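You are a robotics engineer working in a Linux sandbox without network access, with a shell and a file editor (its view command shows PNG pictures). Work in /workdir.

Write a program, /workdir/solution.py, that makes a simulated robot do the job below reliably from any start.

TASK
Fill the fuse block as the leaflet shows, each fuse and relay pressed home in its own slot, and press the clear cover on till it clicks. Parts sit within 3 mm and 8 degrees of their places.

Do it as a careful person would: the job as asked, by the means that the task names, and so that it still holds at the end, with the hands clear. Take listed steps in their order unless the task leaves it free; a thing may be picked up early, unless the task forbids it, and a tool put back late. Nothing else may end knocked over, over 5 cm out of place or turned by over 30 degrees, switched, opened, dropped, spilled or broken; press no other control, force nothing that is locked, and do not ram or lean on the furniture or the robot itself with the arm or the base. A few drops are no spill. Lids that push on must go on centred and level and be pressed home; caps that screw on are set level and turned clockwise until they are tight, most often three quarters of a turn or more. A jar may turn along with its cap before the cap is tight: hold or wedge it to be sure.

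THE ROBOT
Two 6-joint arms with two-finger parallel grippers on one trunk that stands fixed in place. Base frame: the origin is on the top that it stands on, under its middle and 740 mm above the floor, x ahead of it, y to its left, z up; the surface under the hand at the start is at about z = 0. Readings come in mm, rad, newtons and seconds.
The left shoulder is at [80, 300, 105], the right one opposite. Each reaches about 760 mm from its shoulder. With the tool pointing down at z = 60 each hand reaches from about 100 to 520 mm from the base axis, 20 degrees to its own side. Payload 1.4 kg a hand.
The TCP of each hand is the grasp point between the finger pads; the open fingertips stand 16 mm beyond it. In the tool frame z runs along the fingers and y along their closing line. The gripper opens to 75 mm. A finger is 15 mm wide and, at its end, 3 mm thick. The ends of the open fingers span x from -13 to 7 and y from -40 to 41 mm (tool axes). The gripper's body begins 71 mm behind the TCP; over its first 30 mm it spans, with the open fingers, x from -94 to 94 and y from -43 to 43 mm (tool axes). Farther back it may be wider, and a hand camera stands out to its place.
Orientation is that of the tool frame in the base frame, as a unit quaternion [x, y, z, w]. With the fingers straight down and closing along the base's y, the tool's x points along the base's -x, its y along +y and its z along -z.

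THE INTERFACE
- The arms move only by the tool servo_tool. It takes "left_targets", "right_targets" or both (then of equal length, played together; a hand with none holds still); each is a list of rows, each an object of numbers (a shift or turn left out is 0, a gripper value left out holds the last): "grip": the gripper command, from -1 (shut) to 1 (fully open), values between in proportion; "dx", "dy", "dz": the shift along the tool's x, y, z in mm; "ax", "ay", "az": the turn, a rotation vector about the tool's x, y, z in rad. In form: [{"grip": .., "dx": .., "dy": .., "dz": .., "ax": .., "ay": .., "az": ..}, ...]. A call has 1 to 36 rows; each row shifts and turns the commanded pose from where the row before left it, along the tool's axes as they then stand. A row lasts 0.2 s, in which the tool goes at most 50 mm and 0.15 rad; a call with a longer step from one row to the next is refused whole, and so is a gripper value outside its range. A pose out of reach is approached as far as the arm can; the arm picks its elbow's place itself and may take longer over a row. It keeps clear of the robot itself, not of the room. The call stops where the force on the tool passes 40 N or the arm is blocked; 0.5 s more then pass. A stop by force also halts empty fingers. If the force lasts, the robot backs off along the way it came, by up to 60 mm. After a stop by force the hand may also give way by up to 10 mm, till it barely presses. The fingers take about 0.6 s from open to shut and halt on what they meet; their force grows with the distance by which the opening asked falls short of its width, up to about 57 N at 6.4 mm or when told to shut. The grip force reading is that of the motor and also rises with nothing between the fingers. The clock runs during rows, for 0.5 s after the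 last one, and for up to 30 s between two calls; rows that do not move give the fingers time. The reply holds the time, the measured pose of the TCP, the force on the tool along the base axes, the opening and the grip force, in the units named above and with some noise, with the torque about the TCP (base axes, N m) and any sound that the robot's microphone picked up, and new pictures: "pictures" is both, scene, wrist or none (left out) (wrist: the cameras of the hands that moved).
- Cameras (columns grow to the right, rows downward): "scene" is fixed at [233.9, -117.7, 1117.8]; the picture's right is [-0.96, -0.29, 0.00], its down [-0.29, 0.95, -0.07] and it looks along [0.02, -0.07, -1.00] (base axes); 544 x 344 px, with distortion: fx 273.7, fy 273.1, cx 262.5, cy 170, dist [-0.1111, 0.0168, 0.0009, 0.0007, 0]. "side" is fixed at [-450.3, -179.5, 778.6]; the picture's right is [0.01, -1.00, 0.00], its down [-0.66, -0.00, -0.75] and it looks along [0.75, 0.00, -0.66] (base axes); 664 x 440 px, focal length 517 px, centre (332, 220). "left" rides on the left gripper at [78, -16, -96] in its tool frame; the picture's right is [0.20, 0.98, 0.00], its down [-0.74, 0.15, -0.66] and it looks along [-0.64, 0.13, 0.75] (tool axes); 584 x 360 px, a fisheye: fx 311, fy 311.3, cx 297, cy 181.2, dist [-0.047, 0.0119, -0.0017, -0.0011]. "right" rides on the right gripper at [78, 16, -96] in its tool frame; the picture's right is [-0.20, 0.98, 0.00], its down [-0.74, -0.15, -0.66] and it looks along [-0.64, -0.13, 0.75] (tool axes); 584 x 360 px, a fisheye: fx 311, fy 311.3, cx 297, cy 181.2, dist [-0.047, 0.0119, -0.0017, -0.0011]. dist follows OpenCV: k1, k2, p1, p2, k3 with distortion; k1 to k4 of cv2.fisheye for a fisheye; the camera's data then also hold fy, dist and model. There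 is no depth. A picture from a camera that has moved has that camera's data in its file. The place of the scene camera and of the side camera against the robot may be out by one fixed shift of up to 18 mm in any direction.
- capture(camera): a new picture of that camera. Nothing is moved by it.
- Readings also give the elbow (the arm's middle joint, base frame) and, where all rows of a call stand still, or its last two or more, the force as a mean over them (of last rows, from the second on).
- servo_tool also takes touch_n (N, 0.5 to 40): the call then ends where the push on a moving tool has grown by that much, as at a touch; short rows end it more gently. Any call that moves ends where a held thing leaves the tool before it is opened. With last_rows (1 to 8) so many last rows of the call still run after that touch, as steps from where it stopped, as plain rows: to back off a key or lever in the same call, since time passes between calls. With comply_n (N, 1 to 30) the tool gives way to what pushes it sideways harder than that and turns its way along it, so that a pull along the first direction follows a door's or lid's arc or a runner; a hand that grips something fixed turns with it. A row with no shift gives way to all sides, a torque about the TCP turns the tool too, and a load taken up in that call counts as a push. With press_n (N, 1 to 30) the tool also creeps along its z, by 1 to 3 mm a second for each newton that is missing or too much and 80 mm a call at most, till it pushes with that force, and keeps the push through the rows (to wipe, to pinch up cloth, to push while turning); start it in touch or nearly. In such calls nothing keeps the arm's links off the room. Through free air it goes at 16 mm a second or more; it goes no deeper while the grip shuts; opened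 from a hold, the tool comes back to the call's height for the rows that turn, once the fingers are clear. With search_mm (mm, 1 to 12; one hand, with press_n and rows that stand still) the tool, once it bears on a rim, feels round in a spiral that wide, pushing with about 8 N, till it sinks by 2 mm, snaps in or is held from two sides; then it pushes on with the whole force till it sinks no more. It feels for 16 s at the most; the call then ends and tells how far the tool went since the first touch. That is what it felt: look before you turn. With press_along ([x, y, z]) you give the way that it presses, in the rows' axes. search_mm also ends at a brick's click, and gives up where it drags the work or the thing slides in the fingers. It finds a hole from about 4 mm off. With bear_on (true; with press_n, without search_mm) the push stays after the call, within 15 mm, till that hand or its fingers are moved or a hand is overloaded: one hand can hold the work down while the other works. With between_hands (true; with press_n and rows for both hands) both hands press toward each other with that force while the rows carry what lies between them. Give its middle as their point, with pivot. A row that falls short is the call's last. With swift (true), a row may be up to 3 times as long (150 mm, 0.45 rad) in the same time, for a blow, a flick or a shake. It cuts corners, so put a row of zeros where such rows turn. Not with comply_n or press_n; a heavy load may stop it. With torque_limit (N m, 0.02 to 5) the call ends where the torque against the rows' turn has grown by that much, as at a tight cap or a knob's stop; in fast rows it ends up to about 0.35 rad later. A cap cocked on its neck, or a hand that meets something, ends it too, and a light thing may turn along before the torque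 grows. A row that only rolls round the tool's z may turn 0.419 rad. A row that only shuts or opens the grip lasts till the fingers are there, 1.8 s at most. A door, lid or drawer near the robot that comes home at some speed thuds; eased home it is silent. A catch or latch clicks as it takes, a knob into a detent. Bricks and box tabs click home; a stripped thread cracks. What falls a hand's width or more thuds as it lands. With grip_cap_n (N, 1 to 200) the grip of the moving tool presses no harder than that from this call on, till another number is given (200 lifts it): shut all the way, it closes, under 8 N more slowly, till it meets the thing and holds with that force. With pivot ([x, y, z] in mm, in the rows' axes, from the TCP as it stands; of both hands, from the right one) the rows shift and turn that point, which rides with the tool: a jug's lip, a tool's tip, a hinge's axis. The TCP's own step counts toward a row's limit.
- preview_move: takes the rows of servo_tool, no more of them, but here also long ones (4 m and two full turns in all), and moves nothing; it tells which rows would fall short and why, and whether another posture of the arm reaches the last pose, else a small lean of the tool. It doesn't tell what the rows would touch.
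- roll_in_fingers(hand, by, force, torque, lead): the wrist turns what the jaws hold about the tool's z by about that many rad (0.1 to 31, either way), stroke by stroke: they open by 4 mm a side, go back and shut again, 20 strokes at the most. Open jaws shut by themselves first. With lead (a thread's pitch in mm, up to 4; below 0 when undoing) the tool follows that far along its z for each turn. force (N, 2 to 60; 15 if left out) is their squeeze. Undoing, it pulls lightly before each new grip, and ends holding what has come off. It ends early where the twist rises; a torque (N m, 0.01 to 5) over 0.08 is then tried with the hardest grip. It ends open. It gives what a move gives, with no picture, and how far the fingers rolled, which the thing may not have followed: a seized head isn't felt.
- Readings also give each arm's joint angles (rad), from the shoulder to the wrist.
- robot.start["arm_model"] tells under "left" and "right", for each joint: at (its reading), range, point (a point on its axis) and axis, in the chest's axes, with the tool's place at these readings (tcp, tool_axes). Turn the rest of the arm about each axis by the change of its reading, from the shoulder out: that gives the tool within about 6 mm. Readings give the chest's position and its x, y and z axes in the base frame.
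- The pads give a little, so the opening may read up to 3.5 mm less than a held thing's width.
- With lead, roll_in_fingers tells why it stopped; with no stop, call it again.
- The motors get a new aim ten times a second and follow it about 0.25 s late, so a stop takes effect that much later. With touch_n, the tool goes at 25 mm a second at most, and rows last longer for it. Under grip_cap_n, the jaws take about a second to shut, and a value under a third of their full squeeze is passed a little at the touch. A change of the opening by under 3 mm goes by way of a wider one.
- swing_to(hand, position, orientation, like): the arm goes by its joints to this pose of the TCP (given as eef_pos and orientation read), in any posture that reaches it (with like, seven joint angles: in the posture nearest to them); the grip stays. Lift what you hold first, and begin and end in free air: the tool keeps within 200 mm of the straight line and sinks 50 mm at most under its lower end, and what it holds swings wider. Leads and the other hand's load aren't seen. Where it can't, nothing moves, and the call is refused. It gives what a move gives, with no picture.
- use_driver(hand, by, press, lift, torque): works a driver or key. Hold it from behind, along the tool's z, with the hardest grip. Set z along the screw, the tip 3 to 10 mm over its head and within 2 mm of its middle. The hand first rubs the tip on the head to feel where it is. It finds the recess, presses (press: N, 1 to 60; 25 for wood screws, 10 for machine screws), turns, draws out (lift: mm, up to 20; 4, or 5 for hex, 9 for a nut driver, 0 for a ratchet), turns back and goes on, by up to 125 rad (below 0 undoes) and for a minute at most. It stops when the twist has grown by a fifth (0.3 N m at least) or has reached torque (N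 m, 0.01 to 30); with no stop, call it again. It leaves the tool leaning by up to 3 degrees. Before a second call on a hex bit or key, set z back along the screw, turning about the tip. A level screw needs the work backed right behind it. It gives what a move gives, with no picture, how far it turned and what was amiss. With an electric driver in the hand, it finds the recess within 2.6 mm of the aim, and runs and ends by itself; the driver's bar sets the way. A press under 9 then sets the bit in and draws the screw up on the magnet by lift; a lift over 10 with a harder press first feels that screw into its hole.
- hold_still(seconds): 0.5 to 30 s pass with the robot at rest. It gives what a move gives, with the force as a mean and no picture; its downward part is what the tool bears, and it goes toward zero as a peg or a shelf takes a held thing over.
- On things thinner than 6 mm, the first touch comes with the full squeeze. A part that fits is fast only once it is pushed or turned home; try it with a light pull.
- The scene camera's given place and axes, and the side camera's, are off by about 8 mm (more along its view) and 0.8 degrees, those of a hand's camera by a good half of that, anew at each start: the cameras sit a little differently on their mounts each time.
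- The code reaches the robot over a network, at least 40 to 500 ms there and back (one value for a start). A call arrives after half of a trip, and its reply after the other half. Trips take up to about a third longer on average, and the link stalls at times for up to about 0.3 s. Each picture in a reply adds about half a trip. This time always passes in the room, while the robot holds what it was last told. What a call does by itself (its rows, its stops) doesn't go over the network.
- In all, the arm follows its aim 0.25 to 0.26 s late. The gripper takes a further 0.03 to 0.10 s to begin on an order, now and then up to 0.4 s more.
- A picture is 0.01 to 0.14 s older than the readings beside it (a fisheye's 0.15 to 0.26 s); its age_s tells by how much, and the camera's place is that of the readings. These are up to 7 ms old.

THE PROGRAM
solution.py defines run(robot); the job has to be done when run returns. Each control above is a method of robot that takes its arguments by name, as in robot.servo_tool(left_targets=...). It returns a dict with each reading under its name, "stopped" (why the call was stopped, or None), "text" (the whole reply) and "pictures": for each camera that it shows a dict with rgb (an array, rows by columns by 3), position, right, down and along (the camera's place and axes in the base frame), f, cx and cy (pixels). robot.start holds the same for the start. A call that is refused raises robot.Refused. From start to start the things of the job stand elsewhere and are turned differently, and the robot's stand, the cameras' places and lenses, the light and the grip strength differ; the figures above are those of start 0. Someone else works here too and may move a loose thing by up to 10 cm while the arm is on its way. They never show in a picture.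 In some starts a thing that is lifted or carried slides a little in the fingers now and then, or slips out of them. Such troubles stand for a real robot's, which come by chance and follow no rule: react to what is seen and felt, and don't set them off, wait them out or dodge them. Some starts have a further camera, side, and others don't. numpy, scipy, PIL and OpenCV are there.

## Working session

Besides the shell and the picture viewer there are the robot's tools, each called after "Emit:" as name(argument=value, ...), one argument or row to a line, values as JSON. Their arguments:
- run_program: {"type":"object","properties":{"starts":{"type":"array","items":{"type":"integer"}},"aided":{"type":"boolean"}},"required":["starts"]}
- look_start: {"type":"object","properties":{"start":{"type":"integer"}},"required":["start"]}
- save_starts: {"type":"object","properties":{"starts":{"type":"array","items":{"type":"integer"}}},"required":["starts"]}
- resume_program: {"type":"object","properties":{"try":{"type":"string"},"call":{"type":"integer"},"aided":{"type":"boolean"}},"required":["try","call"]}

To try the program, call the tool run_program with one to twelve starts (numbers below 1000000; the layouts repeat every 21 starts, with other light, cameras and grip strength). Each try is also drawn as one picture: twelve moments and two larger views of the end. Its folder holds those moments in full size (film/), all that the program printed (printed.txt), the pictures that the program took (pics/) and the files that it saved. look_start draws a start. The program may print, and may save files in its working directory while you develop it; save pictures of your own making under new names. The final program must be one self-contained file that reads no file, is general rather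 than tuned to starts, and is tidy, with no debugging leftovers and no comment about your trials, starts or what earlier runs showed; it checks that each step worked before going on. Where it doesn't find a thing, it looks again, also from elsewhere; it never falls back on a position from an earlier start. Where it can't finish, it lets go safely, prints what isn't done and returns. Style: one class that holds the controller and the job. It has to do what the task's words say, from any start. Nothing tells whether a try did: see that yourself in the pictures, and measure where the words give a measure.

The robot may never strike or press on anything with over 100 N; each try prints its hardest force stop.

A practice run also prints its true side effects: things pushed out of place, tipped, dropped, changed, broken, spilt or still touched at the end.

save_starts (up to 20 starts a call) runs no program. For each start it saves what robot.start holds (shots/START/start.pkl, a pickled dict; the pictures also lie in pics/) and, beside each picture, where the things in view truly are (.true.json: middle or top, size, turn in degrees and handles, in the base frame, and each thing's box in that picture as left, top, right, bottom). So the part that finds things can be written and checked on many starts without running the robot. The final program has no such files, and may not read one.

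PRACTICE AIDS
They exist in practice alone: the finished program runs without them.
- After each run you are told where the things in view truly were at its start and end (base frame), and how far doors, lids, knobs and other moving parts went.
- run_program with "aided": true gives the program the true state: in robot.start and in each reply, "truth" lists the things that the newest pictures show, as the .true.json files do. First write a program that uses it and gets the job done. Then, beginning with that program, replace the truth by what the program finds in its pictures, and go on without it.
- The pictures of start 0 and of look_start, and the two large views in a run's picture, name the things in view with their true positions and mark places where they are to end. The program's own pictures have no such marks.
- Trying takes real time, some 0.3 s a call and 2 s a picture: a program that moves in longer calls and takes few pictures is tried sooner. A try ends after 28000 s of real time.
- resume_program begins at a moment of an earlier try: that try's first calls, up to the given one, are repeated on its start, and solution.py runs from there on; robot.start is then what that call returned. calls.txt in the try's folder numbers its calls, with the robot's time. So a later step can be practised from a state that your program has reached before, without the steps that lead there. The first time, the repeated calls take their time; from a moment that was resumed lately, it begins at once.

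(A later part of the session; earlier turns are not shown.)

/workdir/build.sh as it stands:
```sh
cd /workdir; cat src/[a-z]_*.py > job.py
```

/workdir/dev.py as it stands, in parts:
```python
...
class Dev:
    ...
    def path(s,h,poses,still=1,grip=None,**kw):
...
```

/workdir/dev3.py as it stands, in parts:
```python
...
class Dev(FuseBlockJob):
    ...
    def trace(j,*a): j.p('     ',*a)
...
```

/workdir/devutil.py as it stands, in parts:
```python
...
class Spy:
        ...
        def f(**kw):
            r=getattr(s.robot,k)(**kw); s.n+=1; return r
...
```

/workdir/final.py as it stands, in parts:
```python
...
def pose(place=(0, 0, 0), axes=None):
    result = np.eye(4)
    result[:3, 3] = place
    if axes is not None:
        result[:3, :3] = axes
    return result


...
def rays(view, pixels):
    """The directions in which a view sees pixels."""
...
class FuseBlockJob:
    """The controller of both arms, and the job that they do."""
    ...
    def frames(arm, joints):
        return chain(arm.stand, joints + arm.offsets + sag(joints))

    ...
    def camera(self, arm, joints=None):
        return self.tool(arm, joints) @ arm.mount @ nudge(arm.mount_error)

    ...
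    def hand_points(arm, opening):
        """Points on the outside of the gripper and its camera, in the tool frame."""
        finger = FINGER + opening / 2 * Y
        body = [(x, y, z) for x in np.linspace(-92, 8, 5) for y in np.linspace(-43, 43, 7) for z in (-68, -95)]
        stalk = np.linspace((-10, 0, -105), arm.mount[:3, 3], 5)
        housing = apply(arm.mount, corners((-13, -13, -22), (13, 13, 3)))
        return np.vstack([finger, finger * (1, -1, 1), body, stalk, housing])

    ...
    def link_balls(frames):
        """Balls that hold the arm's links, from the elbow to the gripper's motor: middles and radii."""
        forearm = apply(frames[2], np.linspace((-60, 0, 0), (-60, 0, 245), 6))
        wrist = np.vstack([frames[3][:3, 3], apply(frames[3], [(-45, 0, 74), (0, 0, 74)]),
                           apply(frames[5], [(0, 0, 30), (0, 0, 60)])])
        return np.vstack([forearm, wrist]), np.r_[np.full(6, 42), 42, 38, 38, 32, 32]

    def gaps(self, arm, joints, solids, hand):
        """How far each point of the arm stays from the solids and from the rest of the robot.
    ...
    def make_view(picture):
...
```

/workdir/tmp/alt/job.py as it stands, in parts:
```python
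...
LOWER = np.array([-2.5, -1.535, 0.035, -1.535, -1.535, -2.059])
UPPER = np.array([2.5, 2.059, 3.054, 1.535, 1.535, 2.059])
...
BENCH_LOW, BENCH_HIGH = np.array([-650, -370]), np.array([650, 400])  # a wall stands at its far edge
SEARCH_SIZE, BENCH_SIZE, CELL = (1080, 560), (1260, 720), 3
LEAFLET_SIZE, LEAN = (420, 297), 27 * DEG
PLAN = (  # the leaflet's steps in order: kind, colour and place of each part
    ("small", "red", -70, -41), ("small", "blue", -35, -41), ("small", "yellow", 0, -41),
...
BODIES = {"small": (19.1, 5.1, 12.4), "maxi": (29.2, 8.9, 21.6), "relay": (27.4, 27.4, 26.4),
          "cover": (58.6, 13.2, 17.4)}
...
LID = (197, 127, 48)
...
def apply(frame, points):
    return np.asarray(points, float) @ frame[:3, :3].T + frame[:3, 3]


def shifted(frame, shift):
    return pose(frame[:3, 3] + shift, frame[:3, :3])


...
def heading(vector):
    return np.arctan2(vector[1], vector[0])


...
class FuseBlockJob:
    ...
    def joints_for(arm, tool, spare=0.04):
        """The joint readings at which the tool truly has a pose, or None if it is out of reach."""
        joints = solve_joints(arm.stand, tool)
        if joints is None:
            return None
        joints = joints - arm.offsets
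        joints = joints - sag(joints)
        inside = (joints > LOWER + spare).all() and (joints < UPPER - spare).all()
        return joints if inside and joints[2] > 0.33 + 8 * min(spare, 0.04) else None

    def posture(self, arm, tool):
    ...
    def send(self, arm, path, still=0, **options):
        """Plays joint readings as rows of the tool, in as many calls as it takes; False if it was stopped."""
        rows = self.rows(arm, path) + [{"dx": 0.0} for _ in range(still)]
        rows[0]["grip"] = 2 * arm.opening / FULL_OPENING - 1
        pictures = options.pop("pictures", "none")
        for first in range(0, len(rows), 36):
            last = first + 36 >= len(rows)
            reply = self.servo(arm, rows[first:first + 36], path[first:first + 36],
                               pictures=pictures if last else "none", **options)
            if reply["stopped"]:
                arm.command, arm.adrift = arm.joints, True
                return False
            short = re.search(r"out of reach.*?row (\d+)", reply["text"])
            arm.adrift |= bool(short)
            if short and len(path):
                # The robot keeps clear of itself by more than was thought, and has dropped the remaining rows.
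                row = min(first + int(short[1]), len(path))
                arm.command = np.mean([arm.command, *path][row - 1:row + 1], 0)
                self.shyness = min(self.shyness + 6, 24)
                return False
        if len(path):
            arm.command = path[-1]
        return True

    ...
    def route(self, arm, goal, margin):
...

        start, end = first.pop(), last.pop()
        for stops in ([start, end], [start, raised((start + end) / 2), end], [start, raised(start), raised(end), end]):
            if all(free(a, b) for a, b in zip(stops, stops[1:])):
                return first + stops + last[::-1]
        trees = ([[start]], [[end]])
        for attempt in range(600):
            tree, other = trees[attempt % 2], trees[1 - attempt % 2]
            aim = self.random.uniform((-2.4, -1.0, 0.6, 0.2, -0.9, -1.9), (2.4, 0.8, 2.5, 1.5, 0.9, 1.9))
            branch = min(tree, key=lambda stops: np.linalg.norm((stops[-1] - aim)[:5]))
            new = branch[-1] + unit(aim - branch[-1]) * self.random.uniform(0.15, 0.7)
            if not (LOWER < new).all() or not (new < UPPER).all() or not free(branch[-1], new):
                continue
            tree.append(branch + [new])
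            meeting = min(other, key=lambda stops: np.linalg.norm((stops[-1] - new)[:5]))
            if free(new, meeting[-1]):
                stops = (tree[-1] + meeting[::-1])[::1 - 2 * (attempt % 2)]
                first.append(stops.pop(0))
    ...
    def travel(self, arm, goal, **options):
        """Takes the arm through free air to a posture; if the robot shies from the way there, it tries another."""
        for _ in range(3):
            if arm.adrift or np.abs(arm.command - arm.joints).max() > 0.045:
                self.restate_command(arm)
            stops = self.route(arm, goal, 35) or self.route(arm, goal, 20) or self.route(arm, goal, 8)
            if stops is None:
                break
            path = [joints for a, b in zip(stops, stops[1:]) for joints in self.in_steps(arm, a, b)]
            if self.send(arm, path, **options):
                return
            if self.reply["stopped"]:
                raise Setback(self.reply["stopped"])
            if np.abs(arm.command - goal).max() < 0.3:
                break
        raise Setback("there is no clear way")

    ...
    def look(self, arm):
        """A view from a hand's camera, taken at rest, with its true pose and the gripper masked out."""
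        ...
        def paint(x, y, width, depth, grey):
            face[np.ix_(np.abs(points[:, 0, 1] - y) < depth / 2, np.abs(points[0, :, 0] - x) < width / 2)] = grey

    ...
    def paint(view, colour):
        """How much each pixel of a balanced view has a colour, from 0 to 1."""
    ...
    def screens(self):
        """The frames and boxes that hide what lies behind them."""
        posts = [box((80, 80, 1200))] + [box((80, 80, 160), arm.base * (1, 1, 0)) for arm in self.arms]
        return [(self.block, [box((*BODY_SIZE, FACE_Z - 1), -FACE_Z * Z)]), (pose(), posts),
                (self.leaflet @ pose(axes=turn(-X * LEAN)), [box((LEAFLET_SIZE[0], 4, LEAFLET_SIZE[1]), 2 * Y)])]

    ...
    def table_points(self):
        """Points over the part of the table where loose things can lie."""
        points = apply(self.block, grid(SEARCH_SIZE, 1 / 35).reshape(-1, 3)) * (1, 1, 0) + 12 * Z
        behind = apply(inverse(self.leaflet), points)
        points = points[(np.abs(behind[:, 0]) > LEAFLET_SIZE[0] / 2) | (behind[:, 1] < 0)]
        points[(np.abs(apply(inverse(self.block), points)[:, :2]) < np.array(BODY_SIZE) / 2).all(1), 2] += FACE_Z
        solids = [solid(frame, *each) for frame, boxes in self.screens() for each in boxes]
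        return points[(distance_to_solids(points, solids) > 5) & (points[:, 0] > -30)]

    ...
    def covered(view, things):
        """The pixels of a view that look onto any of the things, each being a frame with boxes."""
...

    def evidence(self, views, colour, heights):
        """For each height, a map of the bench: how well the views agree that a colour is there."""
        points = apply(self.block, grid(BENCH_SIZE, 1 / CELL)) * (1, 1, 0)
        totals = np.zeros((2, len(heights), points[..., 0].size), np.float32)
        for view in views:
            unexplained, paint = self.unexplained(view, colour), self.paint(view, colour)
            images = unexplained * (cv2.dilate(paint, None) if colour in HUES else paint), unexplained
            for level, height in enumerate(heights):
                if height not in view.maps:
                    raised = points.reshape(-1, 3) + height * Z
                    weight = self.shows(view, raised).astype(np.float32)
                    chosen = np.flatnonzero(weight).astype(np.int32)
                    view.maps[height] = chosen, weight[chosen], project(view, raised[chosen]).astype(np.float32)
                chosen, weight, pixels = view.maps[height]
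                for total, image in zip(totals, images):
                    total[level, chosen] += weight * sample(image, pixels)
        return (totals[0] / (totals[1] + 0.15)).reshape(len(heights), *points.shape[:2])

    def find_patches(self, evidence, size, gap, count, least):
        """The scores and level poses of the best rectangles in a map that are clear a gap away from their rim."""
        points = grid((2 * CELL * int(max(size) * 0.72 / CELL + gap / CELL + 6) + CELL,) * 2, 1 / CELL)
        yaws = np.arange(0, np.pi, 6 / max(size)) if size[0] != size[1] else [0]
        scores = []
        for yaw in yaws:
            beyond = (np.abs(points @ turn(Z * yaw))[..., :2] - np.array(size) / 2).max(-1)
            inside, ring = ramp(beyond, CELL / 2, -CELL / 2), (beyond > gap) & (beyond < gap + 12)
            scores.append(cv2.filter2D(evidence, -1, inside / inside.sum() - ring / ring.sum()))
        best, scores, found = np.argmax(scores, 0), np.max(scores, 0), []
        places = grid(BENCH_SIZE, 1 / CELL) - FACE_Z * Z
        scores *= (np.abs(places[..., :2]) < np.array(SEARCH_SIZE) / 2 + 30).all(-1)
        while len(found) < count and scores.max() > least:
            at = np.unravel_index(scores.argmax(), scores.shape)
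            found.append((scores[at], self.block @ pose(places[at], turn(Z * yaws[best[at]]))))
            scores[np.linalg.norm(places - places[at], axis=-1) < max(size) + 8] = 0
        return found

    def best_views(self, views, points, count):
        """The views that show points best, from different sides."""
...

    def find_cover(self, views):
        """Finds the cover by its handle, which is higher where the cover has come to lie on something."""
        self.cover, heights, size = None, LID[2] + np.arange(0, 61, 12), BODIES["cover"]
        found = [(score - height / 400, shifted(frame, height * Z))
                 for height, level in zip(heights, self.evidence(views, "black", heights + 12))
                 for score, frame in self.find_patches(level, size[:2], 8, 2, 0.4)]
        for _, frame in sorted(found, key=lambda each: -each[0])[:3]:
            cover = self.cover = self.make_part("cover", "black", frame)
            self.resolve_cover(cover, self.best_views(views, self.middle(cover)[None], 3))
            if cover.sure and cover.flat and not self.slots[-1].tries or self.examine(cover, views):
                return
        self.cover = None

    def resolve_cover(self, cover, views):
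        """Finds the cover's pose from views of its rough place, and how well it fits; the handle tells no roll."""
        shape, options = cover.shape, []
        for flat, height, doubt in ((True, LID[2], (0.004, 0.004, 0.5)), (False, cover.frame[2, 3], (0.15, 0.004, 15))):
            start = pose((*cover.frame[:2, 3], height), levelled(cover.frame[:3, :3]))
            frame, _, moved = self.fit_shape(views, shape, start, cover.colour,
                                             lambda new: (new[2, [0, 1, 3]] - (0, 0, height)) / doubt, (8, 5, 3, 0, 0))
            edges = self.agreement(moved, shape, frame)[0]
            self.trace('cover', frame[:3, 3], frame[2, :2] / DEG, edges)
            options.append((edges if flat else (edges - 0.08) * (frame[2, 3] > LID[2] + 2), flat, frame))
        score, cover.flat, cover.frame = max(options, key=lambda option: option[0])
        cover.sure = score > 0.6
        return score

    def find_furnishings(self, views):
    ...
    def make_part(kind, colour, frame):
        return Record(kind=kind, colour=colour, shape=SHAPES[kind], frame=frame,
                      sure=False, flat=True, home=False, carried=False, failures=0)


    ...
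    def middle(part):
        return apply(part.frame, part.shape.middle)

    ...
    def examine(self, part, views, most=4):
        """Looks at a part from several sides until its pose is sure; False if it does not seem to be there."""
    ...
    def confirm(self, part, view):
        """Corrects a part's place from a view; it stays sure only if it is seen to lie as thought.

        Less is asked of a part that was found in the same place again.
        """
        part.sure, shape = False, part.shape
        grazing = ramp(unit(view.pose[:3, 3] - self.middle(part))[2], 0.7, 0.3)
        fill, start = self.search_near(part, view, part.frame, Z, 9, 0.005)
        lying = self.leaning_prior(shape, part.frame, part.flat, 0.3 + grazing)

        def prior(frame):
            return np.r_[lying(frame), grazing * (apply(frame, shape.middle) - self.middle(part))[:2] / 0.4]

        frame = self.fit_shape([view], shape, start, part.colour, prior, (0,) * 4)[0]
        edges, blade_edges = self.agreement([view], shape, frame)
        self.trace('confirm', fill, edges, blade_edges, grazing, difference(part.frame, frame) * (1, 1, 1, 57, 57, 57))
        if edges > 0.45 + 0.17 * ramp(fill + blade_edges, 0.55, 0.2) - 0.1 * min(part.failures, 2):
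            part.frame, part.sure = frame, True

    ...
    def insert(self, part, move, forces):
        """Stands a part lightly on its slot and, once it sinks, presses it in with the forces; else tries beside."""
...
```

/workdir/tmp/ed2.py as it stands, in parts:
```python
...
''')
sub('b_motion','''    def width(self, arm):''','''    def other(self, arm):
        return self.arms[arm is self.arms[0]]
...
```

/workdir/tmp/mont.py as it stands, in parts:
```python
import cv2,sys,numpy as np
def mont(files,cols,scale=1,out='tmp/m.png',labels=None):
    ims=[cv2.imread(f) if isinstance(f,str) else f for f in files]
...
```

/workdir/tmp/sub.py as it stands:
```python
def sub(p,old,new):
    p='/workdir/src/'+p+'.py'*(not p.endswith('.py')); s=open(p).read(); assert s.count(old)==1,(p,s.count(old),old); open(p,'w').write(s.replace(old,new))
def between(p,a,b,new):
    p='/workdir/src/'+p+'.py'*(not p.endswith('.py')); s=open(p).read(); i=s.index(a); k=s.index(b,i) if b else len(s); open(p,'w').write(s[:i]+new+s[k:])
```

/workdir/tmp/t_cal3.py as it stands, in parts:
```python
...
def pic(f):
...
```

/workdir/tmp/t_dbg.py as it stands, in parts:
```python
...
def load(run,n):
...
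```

```bash
cd /workdir; python3 - <<'EOF'
import sys; sys.path.insert(0,'tmp')
from sub import *
sub('f_find','''    def evidence(self, views, colour, heights):
        """For each height, a map of the bench: how well the views agree that a colour is there."""''','''    def evidence(self, views, colour, heights, ignored=()):
        """For each height, a map of the bench: how well the views agree that a colour is there, off ignored things."""''')
sub('f_find','''            unexplained, paint = self.unexplained(view, colour), self.paint(view, colour)
''','''            unexplained, paint = self.unexplained(view, colour), self.paint(view, colour)
            if ignored:
                unexplained = unexplained * ~self.covered(view, ignored)
''')
sub('f_find','''        scores *= (np.abs(places[..., :2]) < np.array(SEARCH_SIZE) / 2 + 30).all(-1)
''','''        scores *= (np.abs(places[..., :2]) < np.array(SEARCH_SIZE) / 2 + 30).all(-1)
        scores *= apply(self.block, places)[..., 0] > NEAREST_X
''')
sub('f_find','(points[:, 0] > -30)]','(points[:, 0] > NEAREST_X)]')
sub('a_head','''SEARCH_SIZE, BENCH_SIZE, CELL = (1080, 560), (1260, 720), 3
''','''SEARCH_SIZE, BENCH_SIZE, CELL = (1080, 560), (1260, 720), 3
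NEAREST_X = -30  # in the base frame; nothing is looked for behind the trunk
''')
between('f_find','    def find_cover(self, views):','    def resolve_cover','''    def find_cover(self, views):
        """Finds the cover by its handle, which is higher where the cover has come to lie on something.

        Bits of the block's black face look much like the handle, so the block is searched last.
        """
        heights, size = LID[2] + np.arange(0, 61, 12), BODIES["cover"]
        for ignored in (self.screens()[:1], []):
            self.cover = None
            found = [(score - height / 400, shifted(frame, height * Z))
                     for height, level in zip(heights, self.evidence(views, "black", heights + 12, ignored))
                     for score, frame in self.find_patches(level, size[:2], 8, 2, 0.4)]
            found = [frame for _, frame in sorted(found, key=lambda each: -each[0])]
            self.trace('handles', np.array([frame[:3, 3] for frame in found[:5]]).round().tolist())
            for _ in range(3):
                if not found:
                    break
                cover = self.cover = self.make_part("cover", "black", found[0])
                found = [frame for frame in found if np.linalg.norm(frame[:3, 3] - cover.frame[:3, 3]) > 30]
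                self.resolve_cover(cover, self.best_views(views, self.middle(cover)[None], 3))
                if cover.sure and cover.flat and not self.slots[-1].tries or self.examine(cover, views):
                    return
        self.cover = None

''')
sub('f_find','''        """Finds the cover's pose from views of its rough place, and how well it fits; the handle tells no roll."""''',
'''        """Finds the cover's pose from views of its rough place, and how much better than by chance it fits.

        Only the handle is fitted, which tells no roll.
        """''')
sub('f_find','''        cover.sure = score > 0.6
        return score
''','''        cover.sure = score > 0.6
        return score - 0.2
''')
EOF
sh build.sh; python3 tmp/lint.py job.py
cat > tmp/t_cov4.py <<'EOF'
from t_dbg import *
from t_cal3 import pic,look
import glob
def views_of(j,run,a,b):
    fs=[f for f in sorted(glob.glob('/workdir/runs/%s/pics/*_right.png'%run)) if a<=int(f.split('/')[-1][:3])<=b]
    return [look(j,j.worker,f) for f in fs],[f.split('/')[-1][:3] for f in fs]
if __name__=='__main__':
    run='054_start1000'
    for a,b in ((448,454),(448,451),(479,489),(510,517)):
        j=load(run,429); j.trace=lambda *a: print('   ',*a); j.look_at=lambda *a:None; j.cover=None
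        V,n=views_of(j,run,a,b); print(n)
        heights=LID[2]+np.arange(0,61,12)
        for ign in (j.screens()[:1],[]):
            print([ (int(h),round(float(s),2),f[:2,3].round().tolist()) for h,l in zip(heights[:3],j.evidence(V,'black',heights+12,ign)) for s,f in j.find_patches(l,BODIES['cover'][:2],8,2,0.15)])
        j.find_cover(V); print(' ->',j.cover and (j.cover.frame[:3,3],j.cover.sure))
EOF
cd tmp; python3 t_cov4.py; cd ..; P=runs/054_start1000/pics; python3 tmp/mont.py tmp/m.png 3 0.8 $P/448_right.png $P/451_right.png $P/454_right.png $P/479_right.png $P/482_right.png $P/486_right.png
```

```text
['448', '451', '454']
[(48, 0.66, [344.0, -500.0]), (48, 0.19, [583.0, -820.0]), (60, 0.52, [341.0, -498.0]), (60, 0.37, [583.0, -820.0]), (72, 0.49, [583.0, -820.0]), (72, 0.43, [344.0, -496.0])]
[(48, 0.73, [324.0, -159.0]), (48, 0.69, [441.0, -275.0]), (60, 0.74, [324.0, -163.0]), (60, 0.69, [398.0, -237.0]), (72, 0.73, [322.0, -169.0]), (72, 0.7, [398.0, -237.0])]
    handles [[344.0, -500.0, 48.0], [341.0, -498.0, 60.0], [583.0, -820.0, 72.0], [577.0, -810.0, 84.0], [344.0, -496.0, 72.0]]
    cover [ 340.99 -500.87   48.09] [ 0.06 -0.1 ] 0.8960789823128055
    cover [ 341.39 -501.16   48.04] [ 2.53 -0.1 ] 0.8467531527898223
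    worths [0.34 0.09 0.04]
    cover [ 586.29 -823.62   47.98] [-0.   -0.01] 0.27362328122608515
    cover [ 586.83 -826.64   84.49] [-10.68  -0.02] 0.5751892714599954
    worths []
    cover [ 569.54 -796.66   48.01] [-0. -0.] 0.08695718577971663
    cover [ 572.19 -803.26   94.38] [-6.84  0.  ] 0.6876330192013826
    worths []
    handles [[324.0, -159.0, 48.0], [324.0, -163.0, 60.0], [441.0, -275.0, 48.0], [322.0, -169.0, 72.0], [398.0, -237.0, 60.0]]
    cover [ 322.7  -159.77   48.06] [ 0.02 -0.01] 0.450630746422861
    cover [ 322.01 -166.35   63.2 ] [-2.99 -0.  ] 0.42651731207261895
    worths [0.25]
    cover [ 436.93 -279.03   48.1 ] [-0.01  0.06] 0.43980348314879564
    cover [ 437.39 -278.87   47.73] [-3.06 -0.03] 0.4517196050417938
    worths [0.19]
    cover [ 392.32 -240.03   47.99] [-0.    0.01] 0.27240020896368095
    cover [ 393.38 -236.96   61.3 ] [-4.02 -0.01] 0.24886499745692833
    worths [0.06]
 -> None
['448', '451']
[(48, 0.77, [341.0, -502.0]), (48, 0.21, [583.0, -820.0]), (60, 0.73, [341.0, -498.0]), (60, 0.41, [583.0, -820.0]), (72, 0.65, [344.0, -496.0]), (72, 0.56, [583.0, -820.0])]
[(48, 0.79, [337.0, -277.0]), (48, 0.77, [341.0, -502.0]), (60, 0.78, [339.0, -288.0]), (60, 0.73, [341.0, -498.0]), (72, 0.78, [343.0, -297.0]), (72, 0.65, [344.0, -496.0])]
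    handles [[341.0, -502.0, 48.0], [341.0, -498.0, 60.0], [344.0, -496.0, 72.0], [583.0, -820.0, 72.0], [577.0, -810.0, 84.0]]
    cover [ 340.97 -500.85   48.12] [ 0.03 -0.09] 0.9089430131222872
    cover [ 341.14 -500.47   49.9 ] [ 0.17 -0.07] 0.8690504744351178
    worths [0.34 0.04]
    cover [ 586.29 -823.62   47.98] [-0.   -0.01] 0.27362328122608515
    cover [ 586.83 -826.64   84.49] [-10.68  -0.02] 0.5751892714599954
    worths []
    cover [ 340.99 -500.85   48.11] [ 0.03 -0.08] 0.9004156072237102
    cover [ 340.86 -499.75   51.68] [-2.35 -0.07] 0.8175717056555682
    worths [0.34 0.04]
    handles [[337.0, -277.0, 48.0], [341.0, -502.0, 48.0], [339.0, -288.0, 60.0], [343.0, -297.0, 72.0], [341.0, -498.0, 60.0]]
    cover [ 329.5  -266.91   48.05] [-0.   -0.01] 0.4569767552753646
    cover [ 330.56 -271.72   54.19] [-2.43 -0.  ] 0.4585244671890717
    worths [0.07]
    cover [ 340.97 -500.85   48.12] [ 0.03 -0.09] 0.9089430131222872
    cover [ 341.14 -500.47   49.9 ] [ 0.17 -0.07] 0.8690504744351178
    worths [0.34 0.04]
    cover [ 349.41 -288.61   48.  ] [0. 0.] 0.6258697072413149
    cover [ 347.2  -298.7    75.01] [6.9  0.01] 0.6749010428170639
    worths [0.18]
 -> None
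['479', '482', '486', '489']
[(48, 0.2, [415.0, -144.0]), (48, 0.17, [362.0, -82.0]), (60, 0.23, [401.0, -154.0]), (60, 0.18, [352.0, -101.0]), (72, 0.28, [388.0, -159.0])]
[(48, 0.75, [326.0, -157.0]), (48, 0.66, [398.0, -237.0]), (60, 0.61, [322.0, -165.0]), (60, 0.57, [413.0, -226.0]), (72, 0.48, [407.0, -237.0]), (72, 0.44, [341.0, -210.0])]
    handles []
    handles [[326.0, -157.0, 48.0], [398.0, -237.0, 48.0], [322.0, -165.0, 60.0], [413.0, -226.0, 60.0], [407.0, -237.0, 72.0]]
    cover [ 325.63 -161.38   48.16] [-0.01  0.  ] 0.2825193728458502
    cover [ 323.02 -163.89   50.11] [5.5  0.03] 0.2738697227190748
    worths [1.08 0.29 0.03]
    cover [ 399.47 -236.21   48.43] [0.03 0.08] 0.17074282720676673
    cover [ 395.95 -238.69   50.94] [4.86 0.02] 0.16923162490922736
    worths [0.58 0.3  0.18]
    cover [ 384.71 -248.01   48.02] [-0.02  0.01] 0.13789463969109073
    cover [ 394.46 -246.36   78.83] [ 1.93 -0.02] 0.17417690389161064
    worths [1.04 0.34 0.29]
 -> None
['510', '514', '517']
[(48, 0.61, [23.0, -222.0]), (48, 0.35, [331.0, -479.0]), (60, 0.58, [46.0, -212.0]), (60, 0.37, [320.0, -447.0]), (72, 0.47, [72.0, -199.0]), (72, 0.37, [310.0, -415.0])]
[(48, 0.64, [456.0, -260.0]), (48, 0.61, [23.0, -222.0]), (60, 0.58, [46.0, -212.0]), (60, 0.55, [409.0, -239.0]), (72, 0.56, [413.0, -243.0]), (72, 0.47, [72.0, -199.0])]
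    handles [[23.0, -222.0, 48.0], [46.0, -212.0, 60.0], [72.0, -199.0, 72.0], [99.0, -188.0, 84.0]]
    cover [  24.91 -220.63   48.09] [ 0.03 -0.01] 0.17905680220972015
    cover [  24.75 -221.06   48.06] [ 0.48 -0.01] 0.1788773250534765
    worths []
    cover [  71.26 -198.75   48.01] [ 0.01 -0.  ] 0.0025112010423340497
    cover [  78.03 -200.43   71.17] [0.24 0.  ] 0.16684403361510217
    worths [0.05]
    cover [ 101.27 -189.7    48.08] [0.   0.01] 0.013416423970193292
    cover [ 108.03 -191.83   83.12] [ 1.8  -0.01] 0.18159532272847967
    worths [0.07]
    handles [[456.0, -260.0, 48.0], [23.0, -222.0, 48.0], [46.0, -212.0, 60.0], [409.0, -239.0, 60.0], [335.0, -123.0, 84.0]]
    cover [ 454.38 -261.31   47.6 ] [-0.02 -0.03] 0.171747367444605
    cover [ 455.9  -260.51   43.82] [ 3.95 -0.01] 0.24927018697877637
    worths [0.25]
    cover [  24.91 -220.63   48.09] [ 0.03 -0.01] 0.17905680220972015
    cover [  24.75 -221.06   48.06] [ 0.48 -0.01] 0.1788773250534765
    worths []
    cover [ 411.71 -234.65   48.51] [ 0.02 -0.01] 0.13347306429718753
    cover [ 413.62 -235.68   60.73] [7.3  0.02] 0.277443563805459
    worths [1.16 0.3 ]
 -> None
```

View /workdir/tmp/m.png

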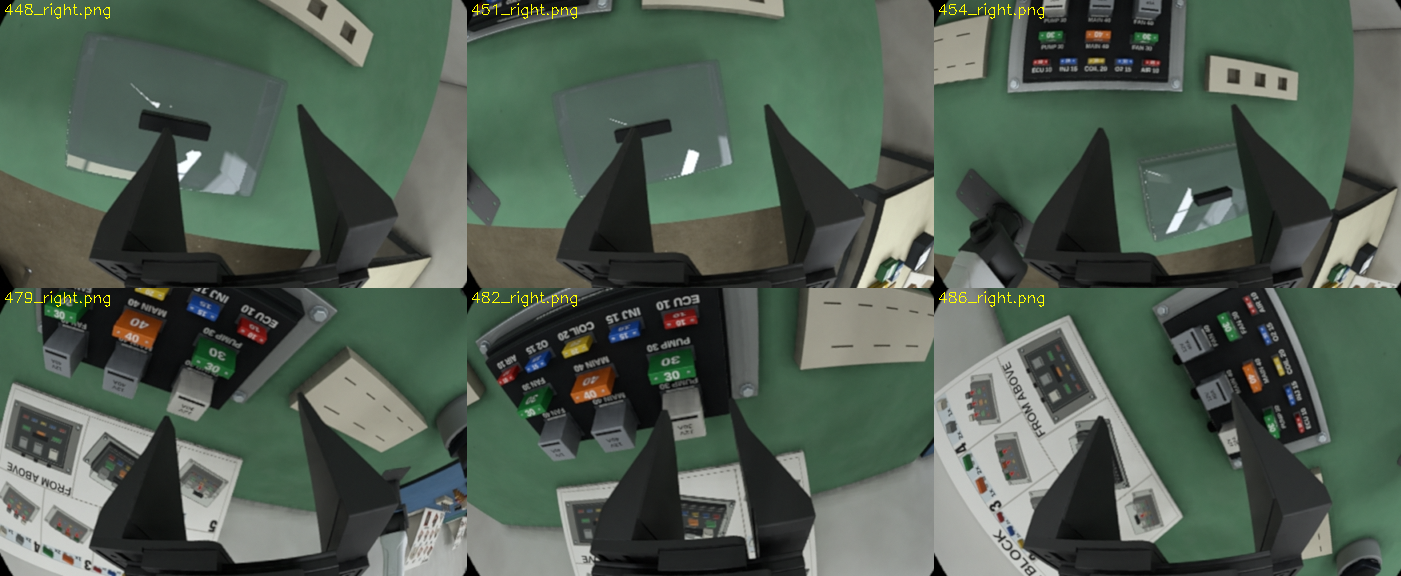

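```bash
cd /workdir; python3 - <<'EOF'
import sys; sys.path.insert(0,'tmp')
from sub import *
sub('b_motion','''        """The joint readings at which the tool truly has a pose, or None if it is out of reach."""''',
'''        """The joint readings at which the tool truly has a pose, or None if it is out of reach or behind the trunk."""''')
sub('b_motion','''        inside = (joints > LOWER + spare).all() and (joints < UPPER - spare).all()
''','''        inside = (joints > LOWER + spare).all() and (joints < UPPER - spare).all()
        inside = inside and arm.sign * joints[0] < abs(heading(-arm.base))
''')
sub('b_motion','''                arm.command = np.mean([arm.command, *path][row - 1:row + 1], 0)
''','''                arm.command = [arm.command, *path][row - 1]
''')
sub('b_motion','''            aim = self.random.uniform((-2.4, -1.0, 0.6, 0.2, -0.9, -1.9), (2.4, 0.8, 2.5, 1.5, 0.9, 1.9))
''','''            aim = self.random.uniform((-2.4, -1.0, 0.6, 0.2, -0.9, -1.9), (1.8, 0.8, 2.5, 1.5, 0.9, 1.9))
            aim[0] *= arm.sign
''')
sub('b_motion','''            if stops is None:
                break
''','''            if stops is None:
                self.shyness = max(self.shyness - 6, 0)
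                break
''')
sub('h_hand','0.1 * min(part.failures, 2)','0.1 * min(part.failures, 3)')
EOF
sh build.sh; python3 tmp/lint.py job.py; grep -n "shyness" job.py; grep -B3 -A6 "robot's body" runs/048_start89/out.txt runs/047_start71/out.txt | cut -c1-230 | grep -v "worths\|scan\|peak\|resolve" | head -90
```

```text
360:        self.latched, self.shyness = False, 0
479:        return np.r_[np.minimum(gaps - self.shyness, distance_to_solids(points, solids)) - radii, outward - 50]
541:                self.shyness = min(self.shyness + 6, 24)
631:                self.shyness = max(self.shyness - 6, 0)
2127:        slot.part, self.shyness = part, 0
runs/048_start89/out.txt-      held False 23 moved [ 0.06 -0.02  0.28] [-0.12  0.13  0.16] [0.78 0.76] w 17.70 T-me [9.9 1.6 0.4] yaw 90.0 tilt 2 (me 1)
runs/048_start89/out.txt-      miss [ 0.26  0.22 -0.03]
runs/048_start89/out.txt-      note [ 0.    0.   -0.39  0.7  -0.83 10.  ] False T-me [10.2  2.2  0.3] yaw 91.0 tilt 1 (me 0)
runs/048_start89/out.txt:      ! 297 758  ["right hand out of reach, approached as far as the arm can: row 4 (row 4: the arm would meet the robot's body; short by 4.0 mm and 0.017 rad)"] w 17.70
runs/048_start89/out.txt-      press 12.00 False False [-0.1  1.7  9.7]
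runs/048_start89/out.txt-      note [-1.3  -0.69 -4.79  0.  ] False T-me [11.5  0.3  2.2] yaw 90.0 tilt 1 (me 0)
runs/048_start89/out.txt-      press 20.00 False False [1.5 0.8 8.3]
runs/048_start89/out.txt-      ! 305 767  ["right hand out of reach, approached as far as the arm can: row 1 (row 1: the arm can't take that pose from this posture; short by 0.0 mm and 0.07 rad)"] w 32.60
runs/048_start89/out.txt-      miss [ 0.3   0.47 -0.62]
runs/048_start89/out.txt-      ! 312 780  ['heard: snap'] w 0.00
--
runs/048_start89/out.txt-      note [ 0.    0.    0.12  1.65 -0.9  11.  ] False T-me [10.2  2.1 -0.2] yaw 90.0 tilt 3 (me 1)
runs/048_start89/out.txt-      press 12.00 False False [ 1.7 -1.4  1.8]
runs/048_start89/out.txt-      note [-0.38  1.54 -0.99 11.  ] False T-me [11.1  2.6  0.3] yaw 90.0 tilt 2 (me 1)
runs/048_start89/out.txt:      ! 352 863  ["right hand out of reach, approached as far as the arm can: row 3 (row 3: the arm would meet the robot's body; short by 3.0 mm and 0.0 rad)"] w 28.00
runs/048_start89/out.txt-      miss [ 3.1  -0.24  1.56]
runs/048_start89/out.txt-      miss [ 0.14 -0.05 -0.3 ]
runs/048_start89/out.txt-      note [ 0.   -0.5  -0.3   1.16 -0.03 11.  ] False T-me [10.3  2.9 -0.2] yaw 90.0 tilt 3 (me 1)
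runs/048_start89/out.txt-      press 12.00 False False [0.1 2.  3.6]
runs/048_start89/out.txt-      note [ 0.24 -0.42 -2.37  0.  ] False T-me [11.3  3.4  2.1] yaw 90.0 tilt 2 (me 0)
runs/048_start89/out.txt-      press 20.00 False False [1.2 0.5 4.5]
runs/048_start89/out.txt:      ! 367 882  ["right hand out of reach, approached as far as the arm can: row 1 (row 1: the arm would meet the robot's body; short by 6.0 mm and 0.0 rad)"] w 42.90
runs/048_start89/out.txt:      ! 369 885  ["right hand out of reach, approached as far as the arm can: row 1 (row 1: the arm would meet the robot's body; short by 15.0 mm and 0.035 rad)"] w 0.20
runs/048_start89/out.txt-      miss [ 2.37 -0.85 -0.34]
runs/048_start89/out.txt-      miss [-0.02  0.55 -0.66]
runs/048_start89/out.txt-      press 12.00 True False [0.5 0.2 2.3]
runs/048_start89/out.txt-      press 20.00 True False [-1.3  1.6  7.5]
runs/048_start89/out.txt-      press 28.00 True False [ 0.3 -0.5 16.1]
runs/048_start89/out.txt-      press 36.00 True False [-2.   0.1 21.8]
--
runs/048_start89/out.txt-      press 12.00 False False [ 0.7 -0.7  2.9]
runs/048_start89/out.txt-      note [ 0.41  0.16 -5.34  0.  ] False T-me [11.5  2.4  2.2] yaw 90.0 tilt 0 (me 0)
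runs/048_start89/out.txt-      press 20.00 False False [-0.2 -1.6  1.7]
runs/048_start89/out.txt:      ! 472 1090  ["right hand out of reach, approached as far as the arm can: row 2 (row 2: the arm would meet the robot's body; short by 9.0 mm and 0.0 rad)"] w 42.90
runs/048_start89/out.txt-      miss [ 1.3  -0.72 -3.09]
runs/048_start89/out.txt-      miss [ 0.55  0.36 -2.83]
runs/048_start89/out.txt-      press 12.00 True False [ 0.6  0.2 13.1]
runs/048_start89/out.txt-      ! 479 1105  ['heard: snap'] w 0.00
runs/048_start89/out.txt-      press 20.00 True True [-1.2  0.3 18.6]
runs/048_start89/out.txt-   HOME 1108
--
runs/048_start89/out.txt-       T-me [12.3  2.3 -0.1] yaw -97.0 tilt 0 (me 0)
runs/048_start89/out.txt-      miss [ 0.92 -0.16 -3.09]
runs/048_start89/out.txt-      miss [-1.21 -1.03 -1.49]
runs/048_start89/out.txt:      ! 584 1324  ["right hand out of reach, approached as far as the arm can: row 3 (row 3: the arm would meet the robot's body; short by 4.0 mm and 0.0 rad)"] w 42.10
runs/048_start89/out.txt-RECOVER 584 the hand was stopped above it w 42.10 False
runs/048_start89/out.txt-FIND AGAIN 585 white relay
--
runs/047_start71/out.txt-      cover [-47.68 162.74  47.96] [-0.02  0.  ] 0.35
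runs/047_start71/out.txt-      cover [-46.93 167.69  46.47] [-0.97  0.  ] 0.35
runs/047_start71/out.txt:      ! 765 1849  ["right hand out of reach, approached as far as the arm can: row 35 (row 35: the arm would meet the robot's body; short by 16.0 mm and 0.122 rad)"] w 74.90
runs/047_start71/out.txt:      ! 766 1852  ["right hand out of reach, approached as far as the arm can: row 3 (row 3: the arm would meet the robot's body; short by 29.0 mm and 0.07 rad)"] w 74.90
runs/047_start71/out.txt:      ! 767 1854  ["right hand out of reach, approached as far as the arm can: row 1 (row 1: the arm would meet the robot's body; short by 28.0 mm and 0.07 rad)"] w 74.90
runs/047_start71/out.txt:      ! 768 1856  ["right hand out of reach, approached as far as the arm can: row 1 (row 1: the arm would meet the robot's body; short by 21.0 mm and 0.052 rad)"] w 74.90
runs/047_start71/out.txt:      ! 769 1860  ["right hand out of reach, approached as far as the arm can: row 1 (row 1: the arm would meet the robot's body; short by 29.0 mm and 0.087 rad)"] w 74.90
runs/047_start71/out.txt:      ! 770 1863  ["right hand out of reach, approached as far as the arm can: row 1 (row 1: the arm would meet the robot's body; short by 28.0 mm and 0.087 rad)"] w 74.90
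runs/047_start71/out.txt:      ! 771 1865  ["right hand out of reach, approached as far as the arm can: row 1 (row 1: the arm would meet the robot's body; short by 26.0 mm and 0.07 rad)"] w 74.90
runs/047_start71/out.txt:      ! 772 1868  ["right hand out of reach, approached as far as the arm can: row 1 (row 1: the arm would meet the robot's body; short by 28.0 mm and 0.07 rad)"] w 74.90
runs/047_start71/out.txt:      ! 773 1870  ["right hand out of reach, approached as far as the arm can: row 2 (row 2: the arm would meet the robot's body; short by 19.0 mm and 0.052 rad)"] w 74.90
runs/047_start71/out.txt-      cover [118.86 352.31  48.  ] [-0.  0.] 0.00
runs/047_start71/out.txt-      cover [119.77 367.83  95.86] [7.87 0.04] 0.68
runs/047_start71/out.txt-   parts 
runs/047_start71/out.txt-SURVEY 774 1871
```

```bash
cd /workdir/tmp; ls ../runs/047_start71/ | grep state | tail -8 | tr '\n' ' '; python3 - <<'EOF'
from t_dbg import *
j=load('047_start71',774); arm=j.worker; j.shyness=0
hand=j.hand_points(arm,75)
def show(q):
    g=j.gaps(arm,q,[],hand); F=j.frames(arm,q); pts=np.vstack([apply(F[-1],hand),j.link_balls(F)[0],[0,0,0]])
    print('  q',q,'tcp',F[-1][:3,3].round(),'wrist',F[4][:3,3].round(),'cam',j.camera(arm,q)[:3,3].round(),'elbow',F[2][:3,3].round())
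    for k in np.argsort(g)[:4]: print('     gap %.0f'%g[k],'k',k,len(hand),'at',pts[k].round())
show(arm.command); show(arm.joints)
EOF
```

```text
state_540.pkl state_558.pkl state_576.pkl state_601.pkl state_627.pkl state_661.pkl state_721.pkl state_774.pkl   q [ 2.27 -0.1   1.09  0.58 -0.18 -0.16] tcp [-227.  -10.  493.] wrist [-100. -114.  544.] cam [-150.  -67.  420.] elbow [  61. -303.  365.]
     gap 73 k 344 337 at [-101. -113.  589.]
     gap 73 k 345 337 at [-100. -114.  544.]
     gap 85 k 346 337 at [-124.  -96.  543.]
     gap 88 k 311 337 at [-124.  -31.  499.]
  q [ 2.22 -0.28  1.12  0.51 -0.22  0.04] tcp [-178.  -66.  561.] wrist [ -42. -170.  577.] cam [-122. -122.  470.] elbow [  90. -341.  356.]
     gap 63 k 251 337 at [-86. -57. 547.]
     gap 64 k 201 337 at [-75. -72. 650.]
     gap 67 k 200 337 at [-87. -64. 652.]
     gap 68 k 250 337 at [-97. -48. 549.]
```

```bash
cd /workdir; for s in 1006 1009 1008 1011; do python3 -c "
import json;d=json.load(open('shots/$s/pics/000_scene.json'));print($s,d['position'],d['along'])"; done; python3 tmp/mont.py tmp/m.png 3 1 shots/1006/pics/000_scene.png shots/1009/pics/000_scene.png shots/1008/pics/000_scene.png shots/1006/pics/000_side.png shots/1009/pics/000_side.png shots/1008/pics/000_side.png
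```

```text
1006 [-71.1, 83.2, 1029.3] [0.2594, -0.1915, -0.9466]
1009 [-106.2, -136.7, 1024.4] [0.3153, 0.0057, -0.949]
1008 [84.1, -249.1, 1100.9] [0.1414, 0.0967, -0.9852]
1011 [350.8, 83.8, 1044.4] [-0.0176, -0.2843, -0.9586]
```

View /workdir/tmp/m.png

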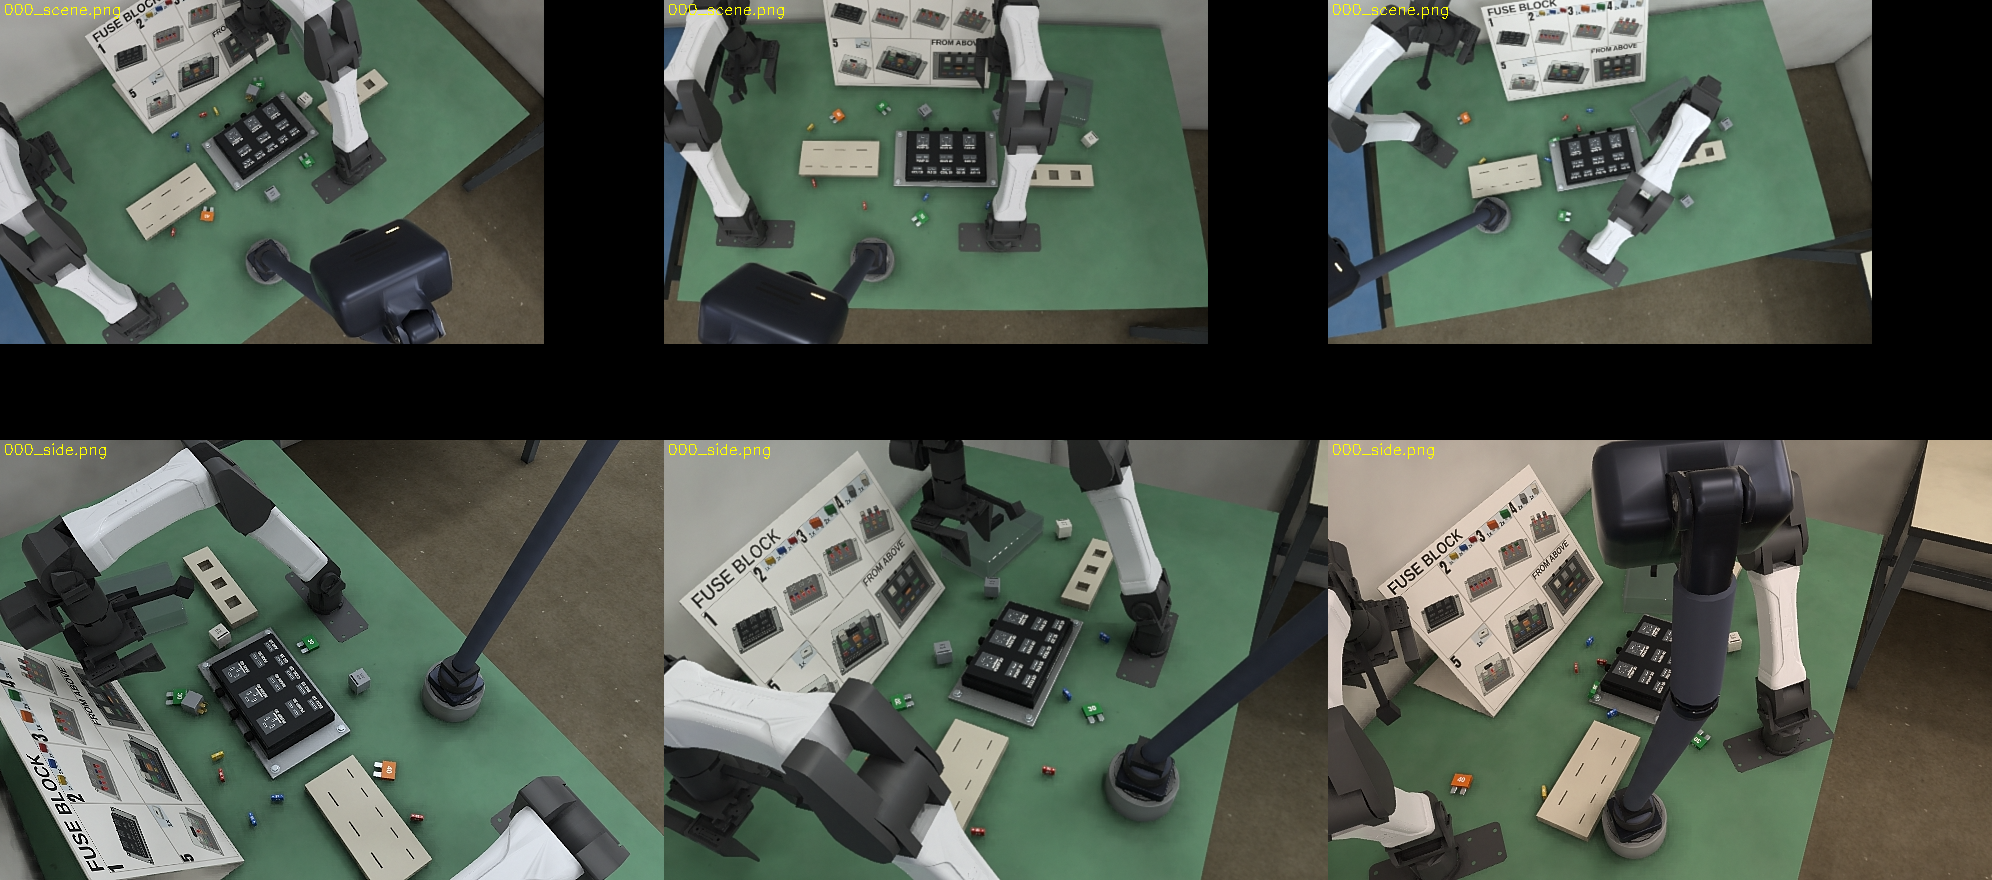

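```bash
cd /workdir/tmp; python3 - <<'EOF'
from t_cal3 import *
def V(s,c): return FuseBlockJob.make_view(pic('/workdir/shots/%s/pics/000_%s.png'%(s,c)))
def on_plane(v,p,y=0):
    r=rays(v,np.array(p,float)); e=v.pose[:3,3]; return (e+r*(y-e[1])/r[1]).round()
def tri(*obs):
    A=np.zeros((3,3)); b=np.zeros(3)
    for v,p in obs:
        r=rays(v,np.array(p,float)); M=np.eye(3)-np.outer(r,r); A+=M; b+=M@v.pose[:3,3]
    return np.linalg.solve(A,b).round()
a,b,c=V(1006,'side'),V(1009,'side'),V(1008,'side'); print(a.pose[:3,3],b.pose[:3,3],c.pose[:3,3])
print([on_plane(a,p) for p in ((462,225),(530,115),(602,0))],[on_plane(b,p) for p in ((486,310),(580,240),(662,177))])
print([on_plane(c,p) for p in ((312,360),(369,268),(382,55),(365,60))])
s6,s9,s8=V(1006,'scene'),V(1009,'scene'),V(1008,'scene')
print('head',tri((s6,(380,275)),(s9,(111,305)),(c,(365,60))),'neck',tri((s6,(413,325)),(c,(382,45))),'lamp',tri((s6,(392,230)),(s9,(154,296)),(s8,(10,267))))
print([on_plane(s8,p) for p in ((162,215),(100,243),(35,272))])
EOF
cd ..; python3 - <<'EOF'
import json,glob
for f in sorted(glob.glob('shots/*/pics/000_side.json')):
    d=json.load(open(f)); print(f.split('/')[1],[round(x) for x in d['position']],end='; ')
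EOF
```

```text
[476.3 312.8 920.5] [ 11.  490.5 796.2] [-347.4  104.8  819. ]
[array([ 10.,   0., 111.]), array([-60.,   0., 321.]), array([-115.,    0.,  478.])] [array([ 12.,   0., 122.]), array([-57.,   0., 301.]), array([-98.,   0., 412.])]
[array([-16.,   0., 138.]), array([-156.,    0.,  526.]), array([-151.,    0.,  685.]), array([-134.,    0.,  672.])]
head [-108.  -12.  658.] neck [-146.   -3.  686.] lamp [-94. -44. 690.]
[array([-20.,   0.,  95.]), array([-105.,   -0.,  369.]), array([-155.,    0.,  536.])]
0 [-450, -180, 779]; 1 [-285, 663, 1004]; 10 [-33, 413, 678]; 1000 [-734, 78, 796]; 1001 [323, 1080, 655]; 1002 [-322, -214, 819]; 1003 [-363, 537, 1009]; 1004 [-464, -225, 691]; 1005 [-61, 437, 792]; 1006 [476, 313, 920]; 1007 [-329, -236, 826]; 1008 [-347, 105, 819]; 1009 [11, 490, 796]; 1010 [-220, 228, 912]; 1011 [-216, -188, 857]; 11 [-755, -120, 897]; 12 [-325, 386, 648]; 13 [-437, -67, 662]; 14 [-276, -393, 1238]; 15 [-446, -190, 646]; 16 [-162, 465, 679]; 17 [-199, -98, 962]; 18 [-607, 884, 1136]; 19 [-212, 527, 665]; 2 [-103, -62, 1437]; 20 [-454, -70, 628]; 21 [-685, -76, 1035]; 22 [567, 246, 918]; 23 [-458, 452, 1084]; 24 [-160, -172, 905]; 25 [511, -960, 766]; 26 [-152, 420, 759]; 27 [-418, 21, 1161]; 28 [-430, -17, 615]; 29 [-456, -231, 635]; 3 [-257, 149, 689]; 30 [-333, -80, 791]; 31 [-405, -59, 676]; 32 [-475, -188, 695]; 33 [-196, 433, 726]; 34 [6, 513, 1151]; 35 [-611, 1594, 760]; 36 [-376, -106, 731]; 37 [-201, 417, 697]; 38 [-267, -184, 920]; 39 [-274, 415, 636]; 4 [384, -908, 848]; 5 [-215, 416, 713]; 6 [-632, 81, 915]; 7 [-372, -238, 752]; 8 [-405, 8, 648]; 9 [-584, -120, 1047]; 
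```

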